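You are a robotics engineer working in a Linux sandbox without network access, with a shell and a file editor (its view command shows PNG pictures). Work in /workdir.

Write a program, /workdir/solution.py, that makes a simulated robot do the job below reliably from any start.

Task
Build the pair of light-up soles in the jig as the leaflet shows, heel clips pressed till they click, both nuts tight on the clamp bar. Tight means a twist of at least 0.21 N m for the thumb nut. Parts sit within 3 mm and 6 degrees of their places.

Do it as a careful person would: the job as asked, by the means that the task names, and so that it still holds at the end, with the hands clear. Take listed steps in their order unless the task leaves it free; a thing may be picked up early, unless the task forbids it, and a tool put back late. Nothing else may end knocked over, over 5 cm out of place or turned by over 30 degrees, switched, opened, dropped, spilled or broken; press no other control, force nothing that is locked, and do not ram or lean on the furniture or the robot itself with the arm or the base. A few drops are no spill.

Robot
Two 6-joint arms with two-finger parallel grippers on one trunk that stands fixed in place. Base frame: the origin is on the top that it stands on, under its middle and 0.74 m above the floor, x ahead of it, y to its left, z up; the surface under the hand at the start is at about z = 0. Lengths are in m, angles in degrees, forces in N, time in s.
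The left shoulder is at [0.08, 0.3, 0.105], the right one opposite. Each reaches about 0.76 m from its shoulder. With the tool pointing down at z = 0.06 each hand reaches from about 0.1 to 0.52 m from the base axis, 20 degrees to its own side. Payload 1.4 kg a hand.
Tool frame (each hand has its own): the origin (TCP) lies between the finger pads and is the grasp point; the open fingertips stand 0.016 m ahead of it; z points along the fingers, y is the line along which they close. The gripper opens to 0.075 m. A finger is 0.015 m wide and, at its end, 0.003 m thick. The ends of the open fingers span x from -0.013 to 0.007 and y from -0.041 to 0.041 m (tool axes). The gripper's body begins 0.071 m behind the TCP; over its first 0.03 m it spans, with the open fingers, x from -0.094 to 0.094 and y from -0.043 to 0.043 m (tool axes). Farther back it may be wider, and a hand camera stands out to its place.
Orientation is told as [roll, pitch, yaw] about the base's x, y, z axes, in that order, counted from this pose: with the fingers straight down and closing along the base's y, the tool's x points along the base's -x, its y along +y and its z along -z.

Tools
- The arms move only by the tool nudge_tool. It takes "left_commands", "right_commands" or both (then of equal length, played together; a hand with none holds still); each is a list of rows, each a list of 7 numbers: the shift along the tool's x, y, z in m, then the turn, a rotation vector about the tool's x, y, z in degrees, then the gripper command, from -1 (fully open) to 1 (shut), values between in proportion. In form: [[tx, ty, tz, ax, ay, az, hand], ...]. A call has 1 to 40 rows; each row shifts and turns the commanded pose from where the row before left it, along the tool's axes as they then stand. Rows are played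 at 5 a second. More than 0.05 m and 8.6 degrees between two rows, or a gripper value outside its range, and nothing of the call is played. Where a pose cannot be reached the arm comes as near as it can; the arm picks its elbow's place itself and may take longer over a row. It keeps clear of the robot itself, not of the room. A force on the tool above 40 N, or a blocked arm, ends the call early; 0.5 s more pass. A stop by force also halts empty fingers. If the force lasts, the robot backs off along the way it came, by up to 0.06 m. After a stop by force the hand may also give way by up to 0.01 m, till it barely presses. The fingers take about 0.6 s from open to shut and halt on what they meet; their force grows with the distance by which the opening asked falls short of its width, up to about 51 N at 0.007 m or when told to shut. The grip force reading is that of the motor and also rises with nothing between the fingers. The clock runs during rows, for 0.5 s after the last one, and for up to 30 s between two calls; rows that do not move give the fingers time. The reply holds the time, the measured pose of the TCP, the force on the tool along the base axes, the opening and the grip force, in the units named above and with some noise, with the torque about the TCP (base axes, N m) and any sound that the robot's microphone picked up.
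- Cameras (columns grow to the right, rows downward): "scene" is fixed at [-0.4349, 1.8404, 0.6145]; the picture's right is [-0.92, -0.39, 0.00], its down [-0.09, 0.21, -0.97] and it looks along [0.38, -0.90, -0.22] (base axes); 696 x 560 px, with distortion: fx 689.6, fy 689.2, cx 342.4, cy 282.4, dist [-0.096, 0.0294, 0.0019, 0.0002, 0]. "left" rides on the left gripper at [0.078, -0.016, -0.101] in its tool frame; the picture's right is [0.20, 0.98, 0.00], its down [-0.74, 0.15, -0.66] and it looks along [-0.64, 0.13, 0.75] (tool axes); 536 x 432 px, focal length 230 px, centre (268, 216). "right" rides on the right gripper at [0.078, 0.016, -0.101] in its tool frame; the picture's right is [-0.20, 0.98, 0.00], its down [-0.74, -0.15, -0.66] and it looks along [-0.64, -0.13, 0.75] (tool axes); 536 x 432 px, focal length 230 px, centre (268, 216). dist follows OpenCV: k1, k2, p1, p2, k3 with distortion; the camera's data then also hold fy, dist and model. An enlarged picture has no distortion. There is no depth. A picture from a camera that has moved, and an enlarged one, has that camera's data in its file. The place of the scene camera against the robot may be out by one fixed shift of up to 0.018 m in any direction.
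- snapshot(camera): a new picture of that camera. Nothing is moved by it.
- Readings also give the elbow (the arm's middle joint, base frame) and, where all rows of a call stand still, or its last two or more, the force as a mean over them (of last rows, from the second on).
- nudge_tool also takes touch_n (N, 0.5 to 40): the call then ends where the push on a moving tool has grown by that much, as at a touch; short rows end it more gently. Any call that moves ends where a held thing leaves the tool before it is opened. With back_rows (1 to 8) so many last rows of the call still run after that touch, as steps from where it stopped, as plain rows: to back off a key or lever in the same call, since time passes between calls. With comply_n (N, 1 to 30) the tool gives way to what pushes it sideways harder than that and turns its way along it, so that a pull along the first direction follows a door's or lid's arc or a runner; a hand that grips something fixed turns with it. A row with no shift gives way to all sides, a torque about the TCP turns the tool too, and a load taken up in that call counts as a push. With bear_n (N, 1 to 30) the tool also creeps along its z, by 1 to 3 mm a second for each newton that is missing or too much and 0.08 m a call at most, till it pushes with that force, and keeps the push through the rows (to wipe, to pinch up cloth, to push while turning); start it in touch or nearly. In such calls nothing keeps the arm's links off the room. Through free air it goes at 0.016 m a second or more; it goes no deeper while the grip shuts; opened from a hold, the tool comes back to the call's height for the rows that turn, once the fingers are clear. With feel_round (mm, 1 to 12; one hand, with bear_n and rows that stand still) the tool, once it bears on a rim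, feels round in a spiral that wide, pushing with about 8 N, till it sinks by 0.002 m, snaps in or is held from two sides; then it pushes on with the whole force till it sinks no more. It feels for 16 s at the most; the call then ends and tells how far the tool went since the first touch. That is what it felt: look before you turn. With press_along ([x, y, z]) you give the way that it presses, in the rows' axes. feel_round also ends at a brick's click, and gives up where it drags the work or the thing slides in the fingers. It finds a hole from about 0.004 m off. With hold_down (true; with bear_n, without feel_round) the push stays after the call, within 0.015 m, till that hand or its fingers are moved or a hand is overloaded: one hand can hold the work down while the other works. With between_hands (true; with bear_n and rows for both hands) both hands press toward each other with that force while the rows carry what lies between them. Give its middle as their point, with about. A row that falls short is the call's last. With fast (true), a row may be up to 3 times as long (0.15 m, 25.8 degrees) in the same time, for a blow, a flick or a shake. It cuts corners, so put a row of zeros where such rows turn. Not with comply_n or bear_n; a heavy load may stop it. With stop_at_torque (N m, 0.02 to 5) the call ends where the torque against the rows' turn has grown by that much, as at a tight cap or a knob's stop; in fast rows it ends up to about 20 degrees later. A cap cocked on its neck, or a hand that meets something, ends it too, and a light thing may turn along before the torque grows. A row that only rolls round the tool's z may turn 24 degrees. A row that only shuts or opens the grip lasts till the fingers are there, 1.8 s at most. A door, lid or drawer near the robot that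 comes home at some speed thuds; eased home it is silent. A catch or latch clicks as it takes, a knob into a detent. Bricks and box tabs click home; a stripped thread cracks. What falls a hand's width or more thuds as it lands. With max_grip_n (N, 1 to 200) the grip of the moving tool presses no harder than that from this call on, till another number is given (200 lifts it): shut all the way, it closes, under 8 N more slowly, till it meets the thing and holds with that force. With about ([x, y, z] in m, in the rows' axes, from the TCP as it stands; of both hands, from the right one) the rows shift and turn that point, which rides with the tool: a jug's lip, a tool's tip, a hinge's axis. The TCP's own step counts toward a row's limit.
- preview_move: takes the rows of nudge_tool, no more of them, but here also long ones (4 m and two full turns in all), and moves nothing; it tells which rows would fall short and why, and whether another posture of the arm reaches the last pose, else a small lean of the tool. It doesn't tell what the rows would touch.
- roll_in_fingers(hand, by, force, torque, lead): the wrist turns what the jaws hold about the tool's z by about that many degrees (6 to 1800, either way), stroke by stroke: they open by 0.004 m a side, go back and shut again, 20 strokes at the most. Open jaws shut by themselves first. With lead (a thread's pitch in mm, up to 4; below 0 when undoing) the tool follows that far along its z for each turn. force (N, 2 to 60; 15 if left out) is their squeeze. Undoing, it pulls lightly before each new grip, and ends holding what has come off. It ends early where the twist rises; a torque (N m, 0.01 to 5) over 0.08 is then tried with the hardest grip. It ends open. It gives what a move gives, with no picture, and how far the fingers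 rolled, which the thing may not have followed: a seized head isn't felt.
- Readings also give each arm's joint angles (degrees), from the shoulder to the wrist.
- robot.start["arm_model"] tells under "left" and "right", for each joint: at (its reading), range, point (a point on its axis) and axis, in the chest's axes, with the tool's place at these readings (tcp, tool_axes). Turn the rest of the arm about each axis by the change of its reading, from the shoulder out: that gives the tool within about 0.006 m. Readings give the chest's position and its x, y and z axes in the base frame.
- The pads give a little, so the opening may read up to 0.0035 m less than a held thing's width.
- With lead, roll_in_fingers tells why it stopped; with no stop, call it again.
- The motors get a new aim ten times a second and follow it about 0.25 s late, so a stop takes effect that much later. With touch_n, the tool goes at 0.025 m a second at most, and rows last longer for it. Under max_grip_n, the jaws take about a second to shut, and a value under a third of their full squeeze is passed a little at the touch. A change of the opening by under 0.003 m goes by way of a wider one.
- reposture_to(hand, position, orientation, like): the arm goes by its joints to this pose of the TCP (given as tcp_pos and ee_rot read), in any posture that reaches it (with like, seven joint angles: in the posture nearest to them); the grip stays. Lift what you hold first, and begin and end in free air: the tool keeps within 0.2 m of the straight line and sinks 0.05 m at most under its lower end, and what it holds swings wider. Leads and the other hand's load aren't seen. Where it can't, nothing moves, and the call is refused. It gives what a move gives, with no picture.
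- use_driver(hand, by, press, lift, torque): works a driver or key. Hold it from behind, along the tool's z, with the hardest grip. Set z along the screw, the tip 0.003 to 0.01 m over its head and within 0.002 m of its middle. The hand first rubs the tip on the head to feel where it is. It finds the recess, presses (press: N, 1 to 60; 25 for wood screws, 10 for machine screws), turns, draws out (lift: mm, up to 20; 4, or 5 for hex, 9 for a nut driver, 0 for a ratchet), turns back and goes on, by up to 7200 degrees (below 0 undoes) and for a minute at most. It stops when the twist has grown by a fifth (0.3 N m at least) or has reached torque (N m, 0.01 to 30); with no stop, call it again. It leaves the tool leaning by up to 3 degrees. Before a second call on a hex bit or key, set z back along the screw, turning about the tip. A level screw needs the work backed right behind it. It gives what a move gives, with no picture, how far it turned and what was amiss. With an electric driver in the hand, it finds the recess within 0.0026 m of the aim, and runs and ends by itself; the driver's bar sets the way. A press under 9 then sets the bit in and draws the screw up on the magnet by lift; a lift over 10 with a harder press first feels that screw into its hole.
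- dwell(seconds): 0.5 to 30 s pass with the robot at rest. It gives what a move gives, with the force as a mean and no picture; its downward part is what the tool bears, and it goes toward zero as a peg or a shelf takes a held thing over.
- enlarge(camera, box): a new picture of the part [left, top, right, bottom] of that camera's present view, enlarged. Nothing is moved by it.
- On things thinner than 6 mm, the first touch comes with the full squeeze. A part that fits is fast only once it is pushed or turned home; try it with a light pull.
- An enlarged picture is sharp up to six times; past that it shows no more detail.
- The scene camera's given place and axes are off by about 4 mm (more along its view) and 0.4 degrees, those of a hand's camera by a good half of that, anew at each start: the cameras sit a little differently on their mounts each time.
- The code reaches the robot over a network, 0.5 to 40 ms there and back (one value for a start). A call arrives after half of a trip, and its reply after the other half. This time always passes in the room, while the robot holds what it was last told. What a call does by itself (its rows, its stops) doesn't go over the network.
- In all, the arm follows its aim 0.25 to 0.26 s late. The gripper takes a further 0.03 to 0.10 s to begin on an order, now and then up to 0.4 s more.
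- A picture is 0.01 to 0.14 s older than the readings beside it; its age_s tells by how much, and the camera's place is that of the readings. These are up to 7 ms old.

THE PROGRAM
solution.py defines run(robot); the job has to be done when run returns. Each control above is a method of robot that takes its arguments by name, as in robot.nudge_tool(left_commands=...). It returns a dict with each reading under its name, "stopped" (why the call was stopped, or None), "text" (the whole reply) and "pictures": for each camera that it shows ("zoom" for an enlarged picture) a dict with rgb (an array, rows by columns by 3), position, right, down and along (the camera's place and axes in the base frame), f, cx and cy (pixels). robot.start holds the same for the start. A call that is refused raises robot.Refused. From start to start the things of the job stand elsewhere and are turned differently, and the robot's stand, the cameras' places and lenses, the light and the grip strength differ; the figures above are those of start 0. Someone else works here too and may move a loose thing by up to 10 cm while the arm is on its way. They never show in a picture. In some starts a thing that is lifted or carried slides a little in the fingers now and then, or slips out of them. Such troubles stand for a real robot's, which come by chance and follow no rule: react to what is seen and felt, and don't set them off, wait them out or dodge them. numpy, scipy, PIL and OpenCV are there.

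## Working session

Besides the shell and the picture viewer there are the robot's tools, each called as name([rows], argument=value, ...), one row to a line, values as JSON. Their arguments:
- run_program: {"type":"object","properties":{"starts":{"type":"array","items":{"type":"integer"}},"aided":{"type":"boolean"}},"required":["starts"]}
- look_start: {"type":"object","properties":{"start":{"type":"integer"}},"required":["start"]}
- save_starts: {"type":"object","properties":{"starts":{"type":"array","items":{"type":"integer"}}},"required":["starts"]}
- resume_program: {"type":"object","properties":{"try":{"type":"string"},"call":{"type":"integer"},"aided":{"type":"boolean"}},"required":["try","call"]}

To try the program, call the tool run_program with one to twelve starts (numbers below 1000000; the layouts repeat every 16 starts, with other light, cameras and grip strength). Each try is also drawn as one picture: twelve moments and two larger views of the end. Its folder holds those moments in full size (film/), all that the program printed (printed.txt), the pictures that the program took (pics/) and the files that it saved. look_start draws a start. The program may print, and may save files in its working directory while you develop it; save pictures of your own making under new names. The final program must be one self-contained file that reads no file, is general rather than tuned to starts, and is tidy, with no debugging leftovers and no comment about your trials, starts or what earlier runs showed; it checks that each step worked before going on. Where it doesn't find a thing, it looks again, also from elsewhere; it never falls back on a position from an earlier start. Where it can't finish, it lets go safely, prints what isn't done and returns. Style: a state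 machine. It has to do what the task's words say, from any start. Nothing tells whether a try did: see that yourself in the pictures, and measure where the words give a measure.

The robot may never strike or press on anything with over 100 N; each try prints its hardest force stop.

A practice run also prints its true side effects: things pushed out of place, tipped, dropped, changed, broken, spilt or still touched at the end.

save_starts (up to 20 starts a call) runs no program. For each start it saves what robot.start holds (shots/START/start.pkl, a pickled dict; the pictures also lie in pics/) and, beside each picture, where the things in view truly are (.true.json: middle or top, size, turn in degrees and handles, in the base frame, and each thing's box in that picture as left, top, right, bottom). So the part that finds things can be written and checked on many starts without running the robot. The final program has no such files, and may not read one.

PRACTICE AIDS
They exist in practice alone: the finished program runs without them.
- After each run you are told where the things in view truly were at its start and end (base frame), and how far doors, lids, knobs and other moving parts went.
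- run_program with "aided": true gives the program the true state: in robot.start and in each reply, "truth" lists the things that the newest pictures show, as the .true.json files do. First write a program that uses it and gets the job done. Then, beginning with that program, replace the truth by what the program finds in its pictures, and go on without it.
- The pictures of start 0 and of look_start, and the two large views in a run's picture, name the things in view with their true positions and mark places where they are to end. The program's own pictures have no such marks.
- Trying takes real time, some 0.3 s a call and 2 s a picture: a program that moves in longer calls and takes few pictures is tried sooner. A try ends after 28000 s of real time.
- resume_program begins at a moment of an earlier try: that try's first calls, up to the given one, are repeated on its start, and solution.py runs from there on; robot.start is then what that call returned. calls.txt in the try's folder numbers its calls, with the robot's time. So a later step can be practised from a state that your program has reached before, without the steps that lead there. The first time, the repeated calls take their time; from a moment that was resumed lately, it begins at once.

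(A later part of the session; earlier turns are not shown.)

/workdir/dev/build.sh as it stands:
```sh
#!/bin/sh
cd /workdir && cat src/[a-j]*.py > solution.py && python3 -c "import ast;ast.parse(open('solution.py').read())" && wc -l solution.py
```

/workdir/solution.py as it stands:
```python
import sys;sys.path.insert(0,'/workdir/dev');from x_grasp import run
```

run_program(starts=[139,137])

```text
start 139: the program ran to its end; ended at 417 s after 300 calls; force stops 0; side effects: none; picture: runs/047_start139/film.png
truly, at the start (base frame, m): lilac outsole middle [0.236, 0.099, 0.006], turned -93.0 degrees; white midsole middle [0.368, 0.628, 0.012], turned -93.0 degrees; light module middle [0.492, 0.783, 0.006], turned -66.0 degrees; arch shank middle [0.487, 0.434, 0.006], turned -112.0 degrees; gel pad middle [0.18, 0.666, 0.006], turned -110.0 degrees; pink insole middle [0.317, 0.72, 0.02], turned -90.0 degrees; lilac outsole middle [0.305, 0.504, 0.006], turned -93.0 degrees; white midsole middle [0.21, -0.029, 0.012], turned -92.0 degrees; light module middle [0.391, -0.038, 0.006], turned 151.0 degrees; arch shank middle [0.408, 0.028, 0.006], turned -69.0 degrees; gel pad middle [0.536, 0.026, 0.006], turned -103.0 degrees; pink insole middle [0.305, -0.154, 0.02], turned -109.0 degrees; clamp bar middle [0.48, 0.214, 0.006], turned -89.0 degrees; heel clip middle [0.549, 0.631, 0.01], turned -13.0 degrees; thumb nut middle [0.509, 0.497, 0.008], turned 93.0 degrees; heel clip middle [0.533, -0.22, 0.01], turned 63.0 degrees
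truly, at the end (base frame, m): lilac outsole middle [0.33, 0.354, 0.018], turned -90.0 degrees; white midsole middle [0.368, 0.628, 0.012], turned -93.0 degrees; light module middle [0.492, 0.783, 0.006], turned -66.0 degrees; arch shank middle [0.487, 0.434, 0.006], turned -112.0 degrees; gel pad middle [0.18, 0.666, 0.006], turned -110.0 degrees; pink insole middle [0.317, 0.72, 0.02], turned -90.0 degrees; lilac outsole middle [0.305, 0.504, 0.006], turned -93.0 degrees; white midsole middle [0.21, -0.029, 0.012], turned -92.0 degrees; gel pad middle [0.536, 0.026, 0.006], turned -103.0 degrees; pink insole middle [0.305, -0.154, 0.02], turned -109.0 degrees; clamp bar middle [0.48, 0.214, 0.006], turned -89.0 degrees; heel clip middle [0.549, 0.631, 0.01], turned -13.0 degrees; thumb nut middle [0.509, 0.497, 0.008], turned 93.0 degrees; heel clip middle [0.533, -0.22, 0.01], turned 63.0 degrees; thumb nut middle [0.547, -0.064, 0.008], turned -45.0 degrees; insole rest middle [0.317, 0.719, 0.009], turned -90.0 degrees
KIND heel [-52.    -0.03   3.     0.     0.     0.  ]
KIND toe [5.   0.72 3.   0.   0.   0.  ]
KIND side [-18.    29.22   5.5    0.     0.     0.  ]
KIND rim [ 82.41   0.42   5.5    0.     0.   -84.9 ]
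KIND heel [-52.    -0.03   3.     0.     0.     0.  ]
ferry: the outsole has slipped from the left hand
KIND toe [5.   0.72 3.   0.   0.   0.  ]
KIND side [-18.    29.22   5.5    0.     0.     0.  ]
KIND rim [-82.51  -2.28   5.5    0.     0.   -87.6 ]
KIND heel [-52.    -0.03   3.     0.     0.     0.  ]
KIND toe [5.   0.72 3.   0.   0.   0.  ]
KIND side [-18.    29.22   5.5    0.     0.     0.  ]
KIND rim [  3.21 -29.47   5.5    0.     0.   -11.13]
Both soles are built and clamped.

start 137: the program ran to its end; ended at 427 s after 315 calls; force stops 0; side effects: none; picture: runs/047_start137/film.png
truly, at the start (base frame, m): lilac outsole middle [0.203, -0.335, 0.006], turned 89.0 degrees; white midsole middle [0.251, 0.162, 0.012], turned -89.0 degrees; light module middle [0.486, 0.112, 0.006], turned -129.0 degrees; arch shank middle [0.409, 0.114, 0.006], turned -72.0 degrees; gel pad middle [0.218, 0.35, 0.006], turned -72.0 degrees; pink insole middle [0.267, 0.256, 0.02], turned -91.0 degrees; lilac outsole middle [0.226, 0.059, 0.006], turned -89.0 degrees; white midsole middle [0.227, -0.467, 0.012], turned -96.0 degrees; light module middle [0.376, -0.358, 0.006], turned 0.0 degrees; arch shank middle [0.392, -0.437, 0.006], turned -76.0 degrees; gel pad middle [0.319, -0.597, 0.006], turned -17.0 degrees; pink insole middle [0.184, -0.569, 0.02], turned -91.0 degrees; clamp bar middle [0.427, -0.16, 0.006], turned 87.0 degrees; heel clip middle [0.525, 0.192, 0.01], turned 77.0 degrees; thumb nut middle [0.617, 0.058, 0.008], turned -162.0 degrees; heel clip middle [0.491, -0.469, 0.01], turned 30.0 degrees
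truly, at the end (base frame, m): lilac outsole middle [0.279, -0.095, 0.018], turned -90.0 degrees; white midsole middle [0.251, 0.162, 0.012], turned -89.0 degrees; light module middle [0.486, 0.112, 0.006], turned -129.0 degrees; arch shank middle [0.409, 0.114, 0.006], turned -72.0 degrees; gel pad middle [0.218, 0.35, 0.006], turned -72.0 degrees; pink insole middle [0.267, 0.256, 0.02], turned -91.0 degrees; lilac outsole middle [0.226, 0.059, 0.006], turned -89.0 degrees; white midsole middle [0.224, -0.466, 0.012], turned -95.0 degrees; light module middle [0.376, -0.358, 0.006], turned 0.0 degrees; arch shank middle [0.392, -0.437, 0.006], turned -76.0 degrees; gel pad middle [0.319, -0.597, 0.006], turned -17.0 degrees; pink insole middle [0.184, -0.569, 0.02], turned -91.0 degrees; clamp bar middle [0.427, -0.16, 0.006], turned 87.0 degrees; heel clip middle [0.525, 0.192, 0.01], turned 77.0 degrees; heel clip middle [0.491, -0.469, 0.01], turned 30.0 degrees; thumb nut middle [0.506, -0.551, 0.008], turned 140.0 degrees
KIND heel [-52.    -0.03   3.64  18.82  -0.   179.01]
KIND toe [5.   0.72 3.   0.   0.   0.  ]
KIND side [-18.    29.22   5.5    0.     0.     0.  ]
KIND rim [-52.5   28.08   5.5    0.     0.     1.14]
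KIND heel [-52.    -0.03   3.     0.     0.     0.  ]
KIND toe [5.   0.72 3.   0.   0.   0.  ]
KIND side [-18.    29.22   5.5    0.     0.     0.  ]
KIND rim [-82.51  -2.28   5.5    0.     0.   -87.6 ]
KIND heel [-52.    -0.03   3.     0.     0.     0.  ]
KIND toe [5.   0.72 3.   0.   0.   0.  ]
KIND side [-18.    29.22   5.5    0.     0.     0.  ]
KIND rim [  3.21 -29.47   5.5    0.     0.   -11.13]
Both soles are built and clamped.
```

```bash
cd /workdir; dev/build.sh; cmp solution.py bak/sol_full_045.py; cat src/a_geom.py src/b_vision.py
```

```text
2584 solution.py
"""Builds a pair of light-up soles in the jig, in the order that the leaflet shows.

The hand cameras do the measuring: the edges of known shapes are fitted to the pictures. That
tells where a loose part lies, how it sits in the fingers and where the hand truly is over the
jig. A state machine takes each part from the bench to its place and checks every step.
"""
import collections
import copy
import functools
import itertools

import cv2
import numpy as np
from scipy.interpolate import CubicSpline
from scipy.linalg import block_diag
from scipy.spatial.transform import Rotation

MM = 0.001
DEG = np.pi / 180
HANDS = ("left", "right")
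UP = np.array([0.0, 0.0, 1.0])
TOOL_DOWN = np.diag([-1.0, 1.0, -1.0])


# ------------------------------------------------------------------------------------ geometry

def turn(vector):
    return cv2.Rodrigues(np.array(vector, float))[0]


def turn_vector(matrix):
    return Rotation.from_matrix(matrix[:3, :3]).as_rotvec()


def pose(rotation, position=(0, 0, 0)):
    result = np.eye(4)
    if rotation is not None:
        result[:3, :3] = rotation
    result[:3, 3] = position
    return result


def flat_pose(x, y, z=0.0, yaw=0.0):
    return pose(turn([0, 0, yaw]), (x, y, z))


def inverse(frame):
    return pose(frame[:3, :3].T, -frame[:3, :3].T @ frame[:3, 3])


def apply(frame, points):
    return np.asarray(points) @ frame[:3, :3].T + frame[:3, 3]


def shifted(frame, offset):
    return pose(frame[:3, :3], frame[:3, 3] + offset)


def yaw_of(frame):
    return np.arctan2(frame[1, 0], frame[0, 0])


def laid_down(frame, height=0.0):
    return flat_pose(*frame[:2, 3], height, yaw_of(frame))


def tilt_of(frame):
    return np.arccos(np.clip(abs(frame[2, 2]), 0, 1))


def wrap(angle, period=2 * np.pi):
    return (angle + period / 2) % period - period / 2


def unit(vectors):
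    return vectors / np.maximum(np.linalg.norm(vectors, axis=-1, keepdims=True), 1e-12)


def nearest_rotation(matrix):
    left, _, right = np.linalg.svd(np.asarray(matrix, float))
    return left @ right


def difference(start, end):
    """Shift and turn, along the common axes, that lead from one pose to another."""
    return np.r_[end[:3, 3] - start[:3, 3], turn_vector(end[:3, :3] @ start[:3, :3].T)]


def moved(frame, step):
    return pose(turn(step[3:]) @ frame[:3, :3], frame[:3, 3] + step[:3])


def smooth_loop(points, count):
    points = np.vstack([points, points[:1]]).astype(float)
    length = np.r_[0, np.cumsum(np.linalg.norm(np.diff(points, axis=0), axis=1))]
    return CubicSpline(length, points, bc_type="periodic")(np.arange(count) * length[-1] / count)


def inset(loop, distance):
    """Moves an anticlockwise loop inward."""
    along = unit(np.roll(loop, -1, 0) - np.roll(loop, 1, 0))
    return loop + np.c_[-along[:, 1], along[:, 0]] * np.reshape(distance, (-1, 1))


def rounded_box(length, width, radius, centre=(0, 0), steps=6):
    corners = []
    for quarter, (sx, sy) in enumerate([(1, 1), (-1, 1), (-1, -1), (1, -1)]):
        angle = (quarter + np.linspace(0, 1, steps + 1)) * np.pi / 2
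        middle = [sx * (length / 2 - radius), sy * (width / 2 - radius)]
        corners.append(middle + radius * np.c_[np.cos(angle), np.sin(angle)])
    return np.vstack(corners) + centre


def circle(diameter, centre=(0, 0), steps=24):
    angle = np.arange(steps) * 2 * np.pi / steps
    return diameter / 2 * np.c_[np.cos(angle), np.sin(angle)] + centre


def mirrored(loop, sign):
    return loop if sign > 0 else (loop * [1, -1])[::-1]


# -------------------------------------------------------------------------------------- shapes

TOP, FOOT, LIGHT_PAINT, DARK_PAINT, SHINY = range(5)
COLOURS = ("bench", "slate", "lilac", "white", "green", "black", "orange", "blue", "pink", "red",
           "gold", "brass")


class Solid:
    """Height maps of the top and the underside of a body, for testing lines of sight."""
    CELL = 0.5

    def __init__(self, layers):
        points = np.vstack([loop for loop, _, _ in layers])
        self.low = np.r_[points.min(0) - 1, min(layer[1] for layer in layers)]
        self.high = np.r_[points.max(0) + 1, max(layer[2] for layer in layers)]
        size = np.ceil((self.high - self.low)[:2] / self.CELL).astype(int) + 1
        self.bottom = np.full(size[::-1], 1.0, np.float32)
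        self.top = np.zeros(size[::-1], np.float32)
        for loop, bottom, top in layers:
            corners = [np.round((loop - self.low[:2]) / self.CELL * 16).astype(np.int32)]
            cv2.fillPoly(self.bottom, corners, float(bottom), shift=4)
            cv2.fillPoly(self.top, corners, float(top), shift=4)
        empty = cv2.dilate((self.top <= self.bottom).astype(np.uint8), np.ones((3, 3))) > 0
        self.top = cv2.erode(self.top, np.ones((3, 3)))
        self.top[empty] = -1

    def contains(self, points):
        cell = np.round((points[..., :2] - self.low[:2]) / self.CELL).astype(int)
        col = np.clip(cell[..., 0], 0, self.top.shape[1] - 1)
        row = np.clip(cell[..., 1], 0, self.top.shape[0] - 1)
        return (points[..., 2] > self.bottom[row, col]) & (points[..., 2] < self.top[row, col])

    def hides(self, points, eye):
        ray = eye - points
        ray[np.abs(ray) < 1e-6] = 1e-6
        first, second = (self.low - points) / ray, (self.high - points) / ray
        enter = np.maximum(np.minimum(first, second).max(1), 0.5 / np.linalg.norm(ray, axis=1))
        leave = np.minimum(np.maximum(first, second).min(1), 1)
        hit = enter < leave
        along = enter[hit, None] + (leave - enter)[hit, None] * np.linspace(0.01, 0.99, 28)
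        hit[hit] = self.contains(points[hit, None] + along[..., None] * ray[hit, None]).any(1)
        return hit


class Shape:
    """A body as a camera sees it: points along its edges. It is described in millimetres.

    Each row of `edges` holds a point, the tangent, the direction into the face of known colour,
    the kind of edge, the colour and the length of edge that the point stands for. `period` is
    the turn after which the body looks the same again, and `spins` are its multiples.
    """
    tipped, lie = False, np.eye(4)

    def __init__(self, colour, outline, height, spacing=2.0, period=2 * np.pi):
        self.colour, self.outline, self.spacing, self.period = colour, outline, spacing, period
        self.height, self.radius = height * MM, np.linalg.norm(outline, axis=1).max() * MM
        self.edges = np.zeros((0, 12))
        self.walls, self.solids, self.layers = [], [], []
        self.slices = np.array([np.c_[outline, np.full(len(outline), z)]
                                for z in np.linspace(0, height, 14)])
        self.spins, self.roughness = np.arange(0, 359 * DEG, period), 0.2 * MM

    def edge(self, loop, z, kind=TOP, closed=True):
        """Adds a level edge; its face lies to the left of the way in which it runs."""
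        ends = np.vstack([loop, loop[:1]]) if closed else np.asarray(loop)
        length = np.r_[0, np.cumsum(np.linalg.norm(np.diff(ends, axis=0), axis=1))]
        count = max(3, int(round(length[-1] / self.spacing)))
        at = (np.arange(count) + 0.5) * length[-1] / count

        def point(offset):
            return np.c_[np.interp(at + offset, length, ends[:, 0]),
                         np.interp(at + offset, length, ends[:, 1])]

        tangent = np.c_[unit(point(0.3) - point(-0.3)), np.zeros(count)]
        inward = np.tile(UP, (count, 1)) if kind == FOOT else np.cross(UP, tangent)
        tags = [kind, COLOURS.index(self.colour), length[-1] / count]
        rows = np.c_[point(0), np.full(count, z), tangent, inward, np.tile(tags, (count, 1))]
        self.edges = np.vstack([self.edges, rows])

    def line(self, start, end, inward):
        """Adds a straight edge in any direction."""
        count = max(2, int(np.linalg.norm(end - start) / self.spacing))
        tags = [*unit(end - start), *inward, TOP, COLOURS.index(self.colour), self.spacing]
        self.edges = np.vstack([self.edges, [[*(start + share * (end - start)), *tags]
                                             for share in np.linspace(0.15, 0.8, count)]])

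    def wall(self, loop, bottom, top):
        """Adds an upright wall, whose outline depends on where it is seen from."""
        self.walls.append((loop, bottom, top, COLOURS.index(self.colour)))

    def block(self, loop, bottom, top):
        self.edge(loop, top)
        self.edge(loop, bottom, FOOT)
        self.wall(loop, bottom, top)

    def solid(self, *layers):
        """Adds matter from layers (loop, underside, top), later ones drawn over earlier ones."""
        self.layers += layers
        self.solids.append(Solid(layers))

    def hides(self, points, eye):
        hidden = np.zeros(len(points), bool)
        for solid in self.solids:
            hidden |= solid.hides(points, eye)
        return hidden

    def edges_seen_from(self, eye):
        """The edges whose level face is toward the eye, or else whose wall is."""
        edges, sight = self.edges.copy(), unit(eye - self.edges[:, :3])
        inward, up = np.cross(UP, edges[:, 3:6]), np.where(edges[:, 9] == FOOT, -1, 1)
        level = up * sight[:, 2] > 0
        under, beside = level & (up < 0), ~level & (np.sum(inward * sight, 1) < -0.12)
        edges[under, 6:9], edges[under, 9] = inward[under], TOP
        edges[beside, 6:9], edges[beside, 9] = -up[beside, None] * UP, FOOT
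        rows = [edges[level | beside]]
        for loop, bottom, top, colour in self.walls:
            along = unit(np.roll(loop, -1, 0) - loop)
            front = np.sum(np.c_[along[:, 1], -along[:, 0]] * (eye[:2] - loop), 1) > 0
            for i in np.flatnonzero(front != np.roll(front, 1)):
                before = along[i - 1]
                is_convex = before[0] * along[i, 1] - before[1] * along[i, 0] > 0
                if is_convex:
                    inward = along[i] if front[i] else -before
                    inward = unit(inward + 0.5 * np.array([-along[i, 1], along[i, 0]]))
                    count = max(2, int((top - bottom) / self.spacing))
                    heights = bottom + (top - bottom) * np.linspace(0.15, 0.85, count)
                    rows.append([[*loop[i], z, *UP, *inward, 0, FOOT, colour, self.spacing]
                                 for z in heights])
        return np.vstack(rows)


class Tipped(Shape):
    """A body that has fallen over: turned by `yaw` and then by `fall` about its new y.

    Turned back by `least_turn`, it falls the rest of the way by itself. Angles are in degrees.
    """
    tipped = True

    def __init__(self, upright, yaw, fall, least_turn, period=360):
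        rotation = turn([0, fall * DEG, 0]) @ turn([0, 0, yaw * DEG])
        points = upright.edges[:, :3] @ rotation.T
        low, high = points.min(0), points.max(0)
        self.lie = pose(rotation, -np.r_[(low + high)[:2] / 2, low[2]])
        outline = cv2.convexHull(apply(self.lie, upright.edges[:, :3])[:, :2].astype(np.float32))
        super().__init__(upright.colour, outline[:, 0], (high - low)[2], period=period * DEG)
        self.upright, self.yaw, self.fall, self.least_turn = upright, yaw, fall, least_turn
        self.edges, self.slices = carried(self.lie, upright.edges), apply(self.lie, upright.slices)
        self.layers, self.roughness = [(self.outline, 0, (high - low)[2])], upright.roughness

    def hides(self, points, eye):
        return self.upright.hides(apply(inverse(self.lie), points), apply(inverse(self.lie), eye))

    def edges_seen_from(self, eye):
        return carried(self.lie, self.upright.edges_seen_from(apply(inverse(self.lie), eye)))


def carried(frame, edges, scale=1.0):
    """The edges of a body that is put at a pose."""
    return np.c_[apply(frame, edges[:, :3] * scale), edges[:, 3:6] @ frame[:3, :3].T,
                 edges[:, 6:9] @ frame[:3, :3].T, edges[:, 9:]]


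# -------------------------------------------------------------------------------------- vision

BENCH_CHROMA = np.array([-0.38, 0.08])


def ramp(values, low, high):
    return np.clip((values - low) / (high - low), 0, 1)


def chroma(rgb):
    logs = np.log(np.maximum(rgb, 0) + 6.0)
    return logs[..., 0] - logs[..., 1], logs[..., 2] - logs[..., 1]


def bench_colour(rgb):
    """The colour of the bench top in a picture; None if too little of it shows."""
    pixels = cv2.blur(rgb, (3, 3))[::3, ::3].reshape(-1, 3).astype(np.float32)
    tints = np.stack(chroma(pixels), 1)
    centre = BENCH_CHROMA
    for radius in (0.16, 0.12, 0.09, 0.07):
        near = np.linalg.norm(tints - centre, axis=1) < radius
        if near.sum() < 400:
            return None
        centre = np.median(tints[near], 0)
    return np.median(pixels[near], 0)


def likeness(colour, rgb, bench):
    """How much pixels look like the named colour (0 to 1), given the colour of the bench."""
    cast = (np.array(chroma(bench)) - BENCH_CHROMA).tolist()
    red, blue = chroma(rgb)
    red, blue = red - cast[0], blue - cast[1]
    light = rgb[..., 1] / float(bench[1])
    grey = (ramp(red, -0.27, -0.19) * ramp(red, 0.16, 0.08)
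            * ramp(blue, 0.30, 0.22) * ramp(blue, -0.25, -0.12))
    if colour == "bench":
        return (ramp(red, -0.2, -0.28) * ramp(red, -0.75, -0.6)
                * ramp(blue, -0.12, -0.03) * ramp(blue, 0.3, 0.2))
    if colour == "slate":
        return grey * ramp(light, 1.3, 1.0)
    if colour == "white":
        return grey * ramp(light, 0.45, 0.8)
    if colour == "black":
        bluest = 0.125 + 0.1 * ramp(light, 0.3, 0.15)
        return (ramp(light, 0.72, 0.54) * ramp(blue - red - bluest, 0.04, -0.04)
                * ramp(red, 0.3, 0.15))
    if colour == "lilac":
        return ramp(blue, 0.16, 0.3) * ramp(red, -0.25, -0.1)
    if colour == "green":
        return ramp(blue, -0.08, -0.2) * ramp(red, -0.3, -0.45)
    if colour == "blue":
        return ramp(blue, 0.2, 0.32) * ramp(red, -0.25, -0.42)
    if colour == "pink":
        return (ramp(red, 0.04, 0.13) * ramp(red, 0.75, 0.6)
                * ramp(blue, -0.08, 0.02) * ramp(blue - red, 0.2, 0.1))
    if colour == "red":
        return ramp(red, 0.4, 0.6) * ramp(blue, -0.45, -0.3)
    if colour == "orange":
        return ramp(blue, -0.3, -0.5) * ramp(red, 0.33, 0.43)
    brass = ramp(blue, -0.25, -0.5)
    return brass if colour == "brass" else brass * ramp(red, 0.48, 0.38) * ramp(red, -0.45, -0.3)


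class Picture:
    """A camera's picture; `free` marks the pixels that the gripper does not cover."""

    def __init__(self, shot, bench):
        self.rgb = shot["rgb"]
        self.focal = shot["f"]
        self.centre = np.array([shot["cx"], shot["cy"]]) - 0.5
        self.size = np.array(self.rgb.shape[1::-1])
        self.bench = bench
        self.free = np.ones(self.rgb.shape[:2], np.uint8)

    def mask(self, colour):
        smooth = cv2.GaussianBlur(self.rgb.astype(np.float32), (0, 0), 0.6)
        return likeness(colour, smooth, self.bench) > 0.5

    def bare(self):
        return self.mask("bench")

    def project(self, points):
        return self.focal * points[..., :2] / np.maximum(points[..., 2:], 1e-3) + self.centre

    def rays(self, pixels):
        flat = (np.asarray(pixels, float) - self.centre) / self.focal
        return np.concatenate([flat, np.ones_like(flat[..., :1])], -1)

    def shows(self, pixels, margin=2):
        inside = ((pixels > margin) & (pixels < self.size - 1 - margin)).all(-1)
        cell = np.clip(pixels.round(), 0, self.size - 1).astype(int)
        return inside & (self.free[cell[..., 1], cell[..., 0]] > 0)

    def sample(self, pixels):
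        return cv2.remap(self.rgb.astype(np.float32), pixels.astype(np.float32), None,
                         cv2.INTER_LINEAR, borderMode=cv2.BORDER_REPLICATE)

    def cover(self, points, margin):
        hull = cv2.convexHull(self.project(points).round().clip(-9000, 9000).astype(np.int32))
        cv2.fillConvexPoly(self.free, hull, 0)
        cv2.polylines(self.free, [hull], True, 0, max(1, int(2 * margin * self.focal)))

    def match_edges(self, edges, reach):
        """Looks across each edge for the step in colour that belongs to it.

        Gives the pixel that was found, the direction of the search and the strength of the find.
        """
        pixel = self.project(edges[:, :3])
        along = unit(self.project(edges[:, :3] + 1e-4 * edges[:, 3:6]) - pixel)
        across = np.c_[along[:, 1], -along[:, 0]]
        inward = self.project(edges[:, :3] + 1e-4 * edges[:, 6:9]) - pixel
        across *= -np.sign(np.sum(across * inward, 1) + 1e-12)[:, None]
        limit = np.clip(reach * self.focal / edges[:, 2], 1.6, 28)
        span = int(np.ceil(limit.max())) + 3
        offsets = np.arange(-span, span + 0.1, 0.5)
        line = pixel[:, None] + offsets[None, :, None] * across[:, None]
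        rgb = sum(self.sample(line + side * along[:, None]) for side in (-1.2, 0, 1.2)) / 3
        inner, outer = rgb[:, :-6], rgb[:, 6:]
        slope = rgb[:, 4:-2] - rgb[:, 2:-4]
        steep = np.linalg.norm(slope, axis=2)
        darker = ramp((inner - outer).sum(2) / (inner.sum(2) + 30), 0.0, 0.05)
        score = np.zeros_like(steep)
        for colour in np.unique(edges[:, 10]).astype(int):
            rows = edges[:, 10] == colour
            like = likeness(COLOURS[colour], rgb[rows], self.bench)
            top = (edges[rows, 9] == TOP)[:, None]
            alike = like[:, 6:] * (1 - top * (0.5 + 0.5 * darker[rows]))
            score[rows] = 0.25 + 0.75 * like[:, :-6] * (1 - alike)
        light, dark = edges[:, 9] == LIGHT_PAINT, edges[:, 9] == DARK_PAINT
        score[light] = darker[light]
        score[dark] = ramp((outer - inner).sum(2) / (outer.sum(2) + 30), 0.0, 0.05)[dark]
        score[edges[:, 9] == SHINY] = 1
        grain = 5 + 0.06 * np.minimum(inner.mean(2), outer.mean(2))
        score *= steep ** 2 / (steep ** 2 + grain ** 2)
        peak = (steep >= np.roll(steep, 1, 1)) & (steep > np.roll(steep, -1, 1))
        offsets = offsets[3:-3]
        score *= peak & (np.abs(offsets) <= limit[:, None])
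        score[:, [0, -1]] = 0
        best = np.argmax(score * np.exp(-0.7 * (offsets / limit[:, None]) ** 2), 1)
        best = best.clip(1, len(offsets) - 2)
        rows = np.arange(len(edges))
        before, at, after = (steep[rows, best + k] for k in (-1, 0, 1))
        fine = np.clip(0.25 * (before - after) / np.minimum(before - 2 * at + after, -1e-6),
                       -0.25, 0.25)
        found = pixel + (offsets[best] + fine)[:, None] * across
        return found, across, score[rows, best] * self.shows(found)


def visible_edges(bodies, others):
    """The edge points of bodies (shape, pose in the camera) that nothing hides, in the camera."""
    edges = np.vstack([carried(frame, shape.edges_seen_from(inverse(frame)[:3, 3] / MM), MM)
                       for shape, frame in bodies])
    edges = edges[(edges[:, 2] > 0.02) & (np.abs(edges[:, :2]).max(1) < 1.3 * edges[:, 2])]
    for shape, frame in list(bodies) + list(others):
        back = inverse(frame)
        edges = edges[~shape.hides(apply(back, edges[:, :3]) / MM, back[:3, 3] / MM)]
    return edges


class Fit:
    """The outcome of `fit_edges`.

    `frame` is where the pivot is seen from the camera; `step` is its shift and turn, in its own
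    frame, and `spread` their covariance. `support` is the share of the edges in view that was
    found where it belongs, and `in_colour` the share that also has the body's colour beside it.
    """

    def __init__(self, pivot, step, spread, support, in_colour):
        self.frame = pivot @ moved(np.eye(4), step)
        self.step, self.spread, self.support, self.in_colour = step, spread, support, in_colour


def fit_edges(pictures, bodies, pivot, doubt, reach, others=(), start=None):
    """Moves bodies, as one, till their edges lie on those in pictures taken from one place.

    `doubt` holds the six standard deviations of their pose in the frame `pivot`, `reach` is how
    far off their edges may be at first, and `others` are bodies that may hide them.
    """
    prior = np.diag(1 / np.square(doubt))
    step = np.zeros(6) if start is None else np.array(start, float)
    to_pivot, weight = inverse(pivot), prior
    pictures = sorted(pictures, key=lambda picture: -picture.focal)
    reaches = [reach]
    while reaches[-1] > 1.2 * MM:
        reaches.append(reaches[-1] * 0.62)
    for reach in reaches + [1.0 * MM]:
        change = pivot @ moved(np.eye(4), step) @ to_pivot
        edges = visible_edges([(shape, change @ frame) for shape, frame in bodies], others)
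        matches = []
        for picture in pictures:
            mine = picture.shows(picture.project(edges[:, :3]), 4)
            if mine.any():
                found, across, strength = picture.match_edges(edges[mine], reach)
                matches.append(np.c_[
                    apply(to_pivot @ inverse(change), edges[mine, :3]), picture.rays(found)[:, :2],
                    across, strength, edges[mine, 11], np.full(mine.sum(), picture.focal)])
            edges = edges[~mine]
        if not matches:
            return Fit(pivot, step, np.linalg.inv(prior), 0.0, 0.0)
        matches = np.vstack(matches)
        local, ray, across = matches[:, :3], matches[:, 3:5], matches[:, 5:7]
        strength, length, focal = matches[:, 7:].T
        for _ in range(4):
            turned = local @ turn(step[3:]).T
            point = apply(pivot, turned + step[:3])
            flat = point[:, :2] / point[:, 2:]
            miss = np.sum((ray - flat) * across, 1) * point[:, 2]
            normal = np.c_[across, -np.sum(across * flat, 1)] @ pivot[:3, :3]
            slopes = np.c_[normal, np.cross(turned, normal)]
            noise = np.hypot(bodies[0][0].roughness, 0.3 * point[:, 2] / focal)
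            scale = np.maximum(1.5 * noise, 0.4 * reach)
            trust = ramp(strength, 0.08, 0.5) / (1 + (miss / scale) ** 2) ** 2
            weights = trust * length / 8 / np.maximum(noise, 0.25 * reach) ** 2
            weight = prior + slopes.T @ (slopes * weights[:, None])
            step = step + np.linalg.solve(weight, slopes.T @ (weights * miss) - prior @ step)
    shares = length * (np.abs(miss) < 2.5 * noise) / length.sum()
    return Fit(pivot, step, np.linalg.inv(weight),
               shares[strength > 0.15].sum(), shares[strength > 0.3].sum())


def fit_with_care(pictures, bodies, pivot, doubt, reach, shifts):
    """As `fit_edges`, but a poor fit is tried again from some shifted poses."""
    best = fit_edges(pictures, bodies, pivot, doubt, reach)
    for x, y in shifts:
        if best.support > 0.92:
            break
        fit = fit_edges(pictures, bodies, pivot, doubt, 2 * MM, start=[x * MM, y * MM, 0, 0, 0, 0])
        best = fit if fit.support > best.support + 0.02 else best
    return best


def blobs(picture, colour):
    """The patches of a colour: for each its pixels and the share of bench around it."""
    mask = (picture.mask(colour) & picture.free).astype(np.uint8)
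    if colour in ("black", "white", "slate"):
        mask = cv2.morphologyEx(mask, cv2.MORPH_OPEN, np.ones((3, 3)))
    _, labels, stats, _ = cv2.connectedComponentsWithStats(
        cv2.morphologyEx(mask, cv2.MORPH_CLOSE, np.ones((3, 3))))
    for label, (left, top, width, height, area) in enumerate(stats[1:], 1):
        if area >= 12:
            corner = np.maximum([left - 6, top - 6], 0)
            box = np.s_[corner[1]:top + height + 6, corner[0]:left + width + 6]
            pixels = np.argwhere(labels[box] == label)[:, ::-1].astype(np.int32)
            hull = cv2.fillConvexPoly(np.zeros_like(mask[box]), cv2.convexHull(pixels), 1)
            ring = cv2.dilate(hull, np.ones((11, 11))) > cv2.dilate(hull, np.ones((5, 5)))
            ring &= picture.free[box] > 0
            yield pixels + corner, picture.bare[box][ring].mean() if ring.any() else 0.0


def on_plane(picture, camera, pixels, height):
    """Where the lines of sight through pixels meet a level plane."""
    rays = picture.rays(pixels) @ camera[:3, :3].T
    return camera[:3, 3] + rays * ((height - camera[2, 3]) / np.minimum(rays[..., 2:], -1e-3))


def plan_view(picture, camera, centre, height, cells, cell):
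    """A level plane as seen from above: its colours, which cells show, and where they are."""
    steps = (np.arange(2 * cells + 1) - cells) * cell
    grid = np.stack([*np.meshgrid(centre[0] + steps, centre[1] + steps),
                     np.full((len(steps), len(steps)), height)], -1)
    points = apply(inverse(camera), grid)
    pixels = picture.project(points).clip(-9000, 9000)
    return picture.sample(pixels), picture.shows(pixels, 0) & (points[..., 2] > 0.01), grid


def match_outline(picture, camera, shape, centre, base, leeway, yaws):
    """Slides and turns a shape's silhouette over the picture near a point of a level plane.

    Gives for each yaw the best match as (score up to 1, pose).
    """
    cell = np.clip(shape.radius / 30, 1 * MM, 4 * MM)
    top, eye = base + shape.height, camera[:3, 3] - [*centre[:2], base]
    half = int((shape.radius + np.linalg.norm(eye[:2]) * shape.height / eye[2]) / cell) + 5
    rgb, shown, grid = plan_view(picture, camera, centre, top, half + int(leeway / cell), cell)
    like = (likeness(shape.colour, rgb, picture.bench) * shown).astype(np.float32)
    if shape.tipped and shape.colour == "black":
        like = np.maximum(like, ramp(rgb[..., 1] / float(picture.bench[1]), 0.6, 0.5) * shown)
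    inside = (like - likeness("bench", rgb, picture.bench) * (1 - like) * shown).astype(np.float32)
    results = []
    for yaw in yaws:
        loops = shape.slices * MM @ turn([0, 0, yaw]).T
        loops += (eye - loops) * (shape.height - loops[..., 2:]) / (eye[2] - loops[..., 2:])
        template = np.zeros((2 * half + 1, 2 * half + 1), np.uint8)
        for corners in ((loops[..., :2] / cell + half) * 16).round().astype(np.int32):
            cv2.fillPoly(template, [corners], 1, shift=4)
        ring = cv2.dilate(template, np.ones((9, 9))) - template
        scores = (cv2.matchTemplate(inside, template.astype(np.float32), cv2.TM_CCORR)
                  - cv2.matchTemplate(like, ring.astype(np.float32), cv2.TM_CCORR))
        _, score, _, (col, row) = cv2.minMaxLoc(scores / template.sum())
        results.append((score, flat_pose(*grid[row + half, col + half, :2], base, yaw)))
    return results
```

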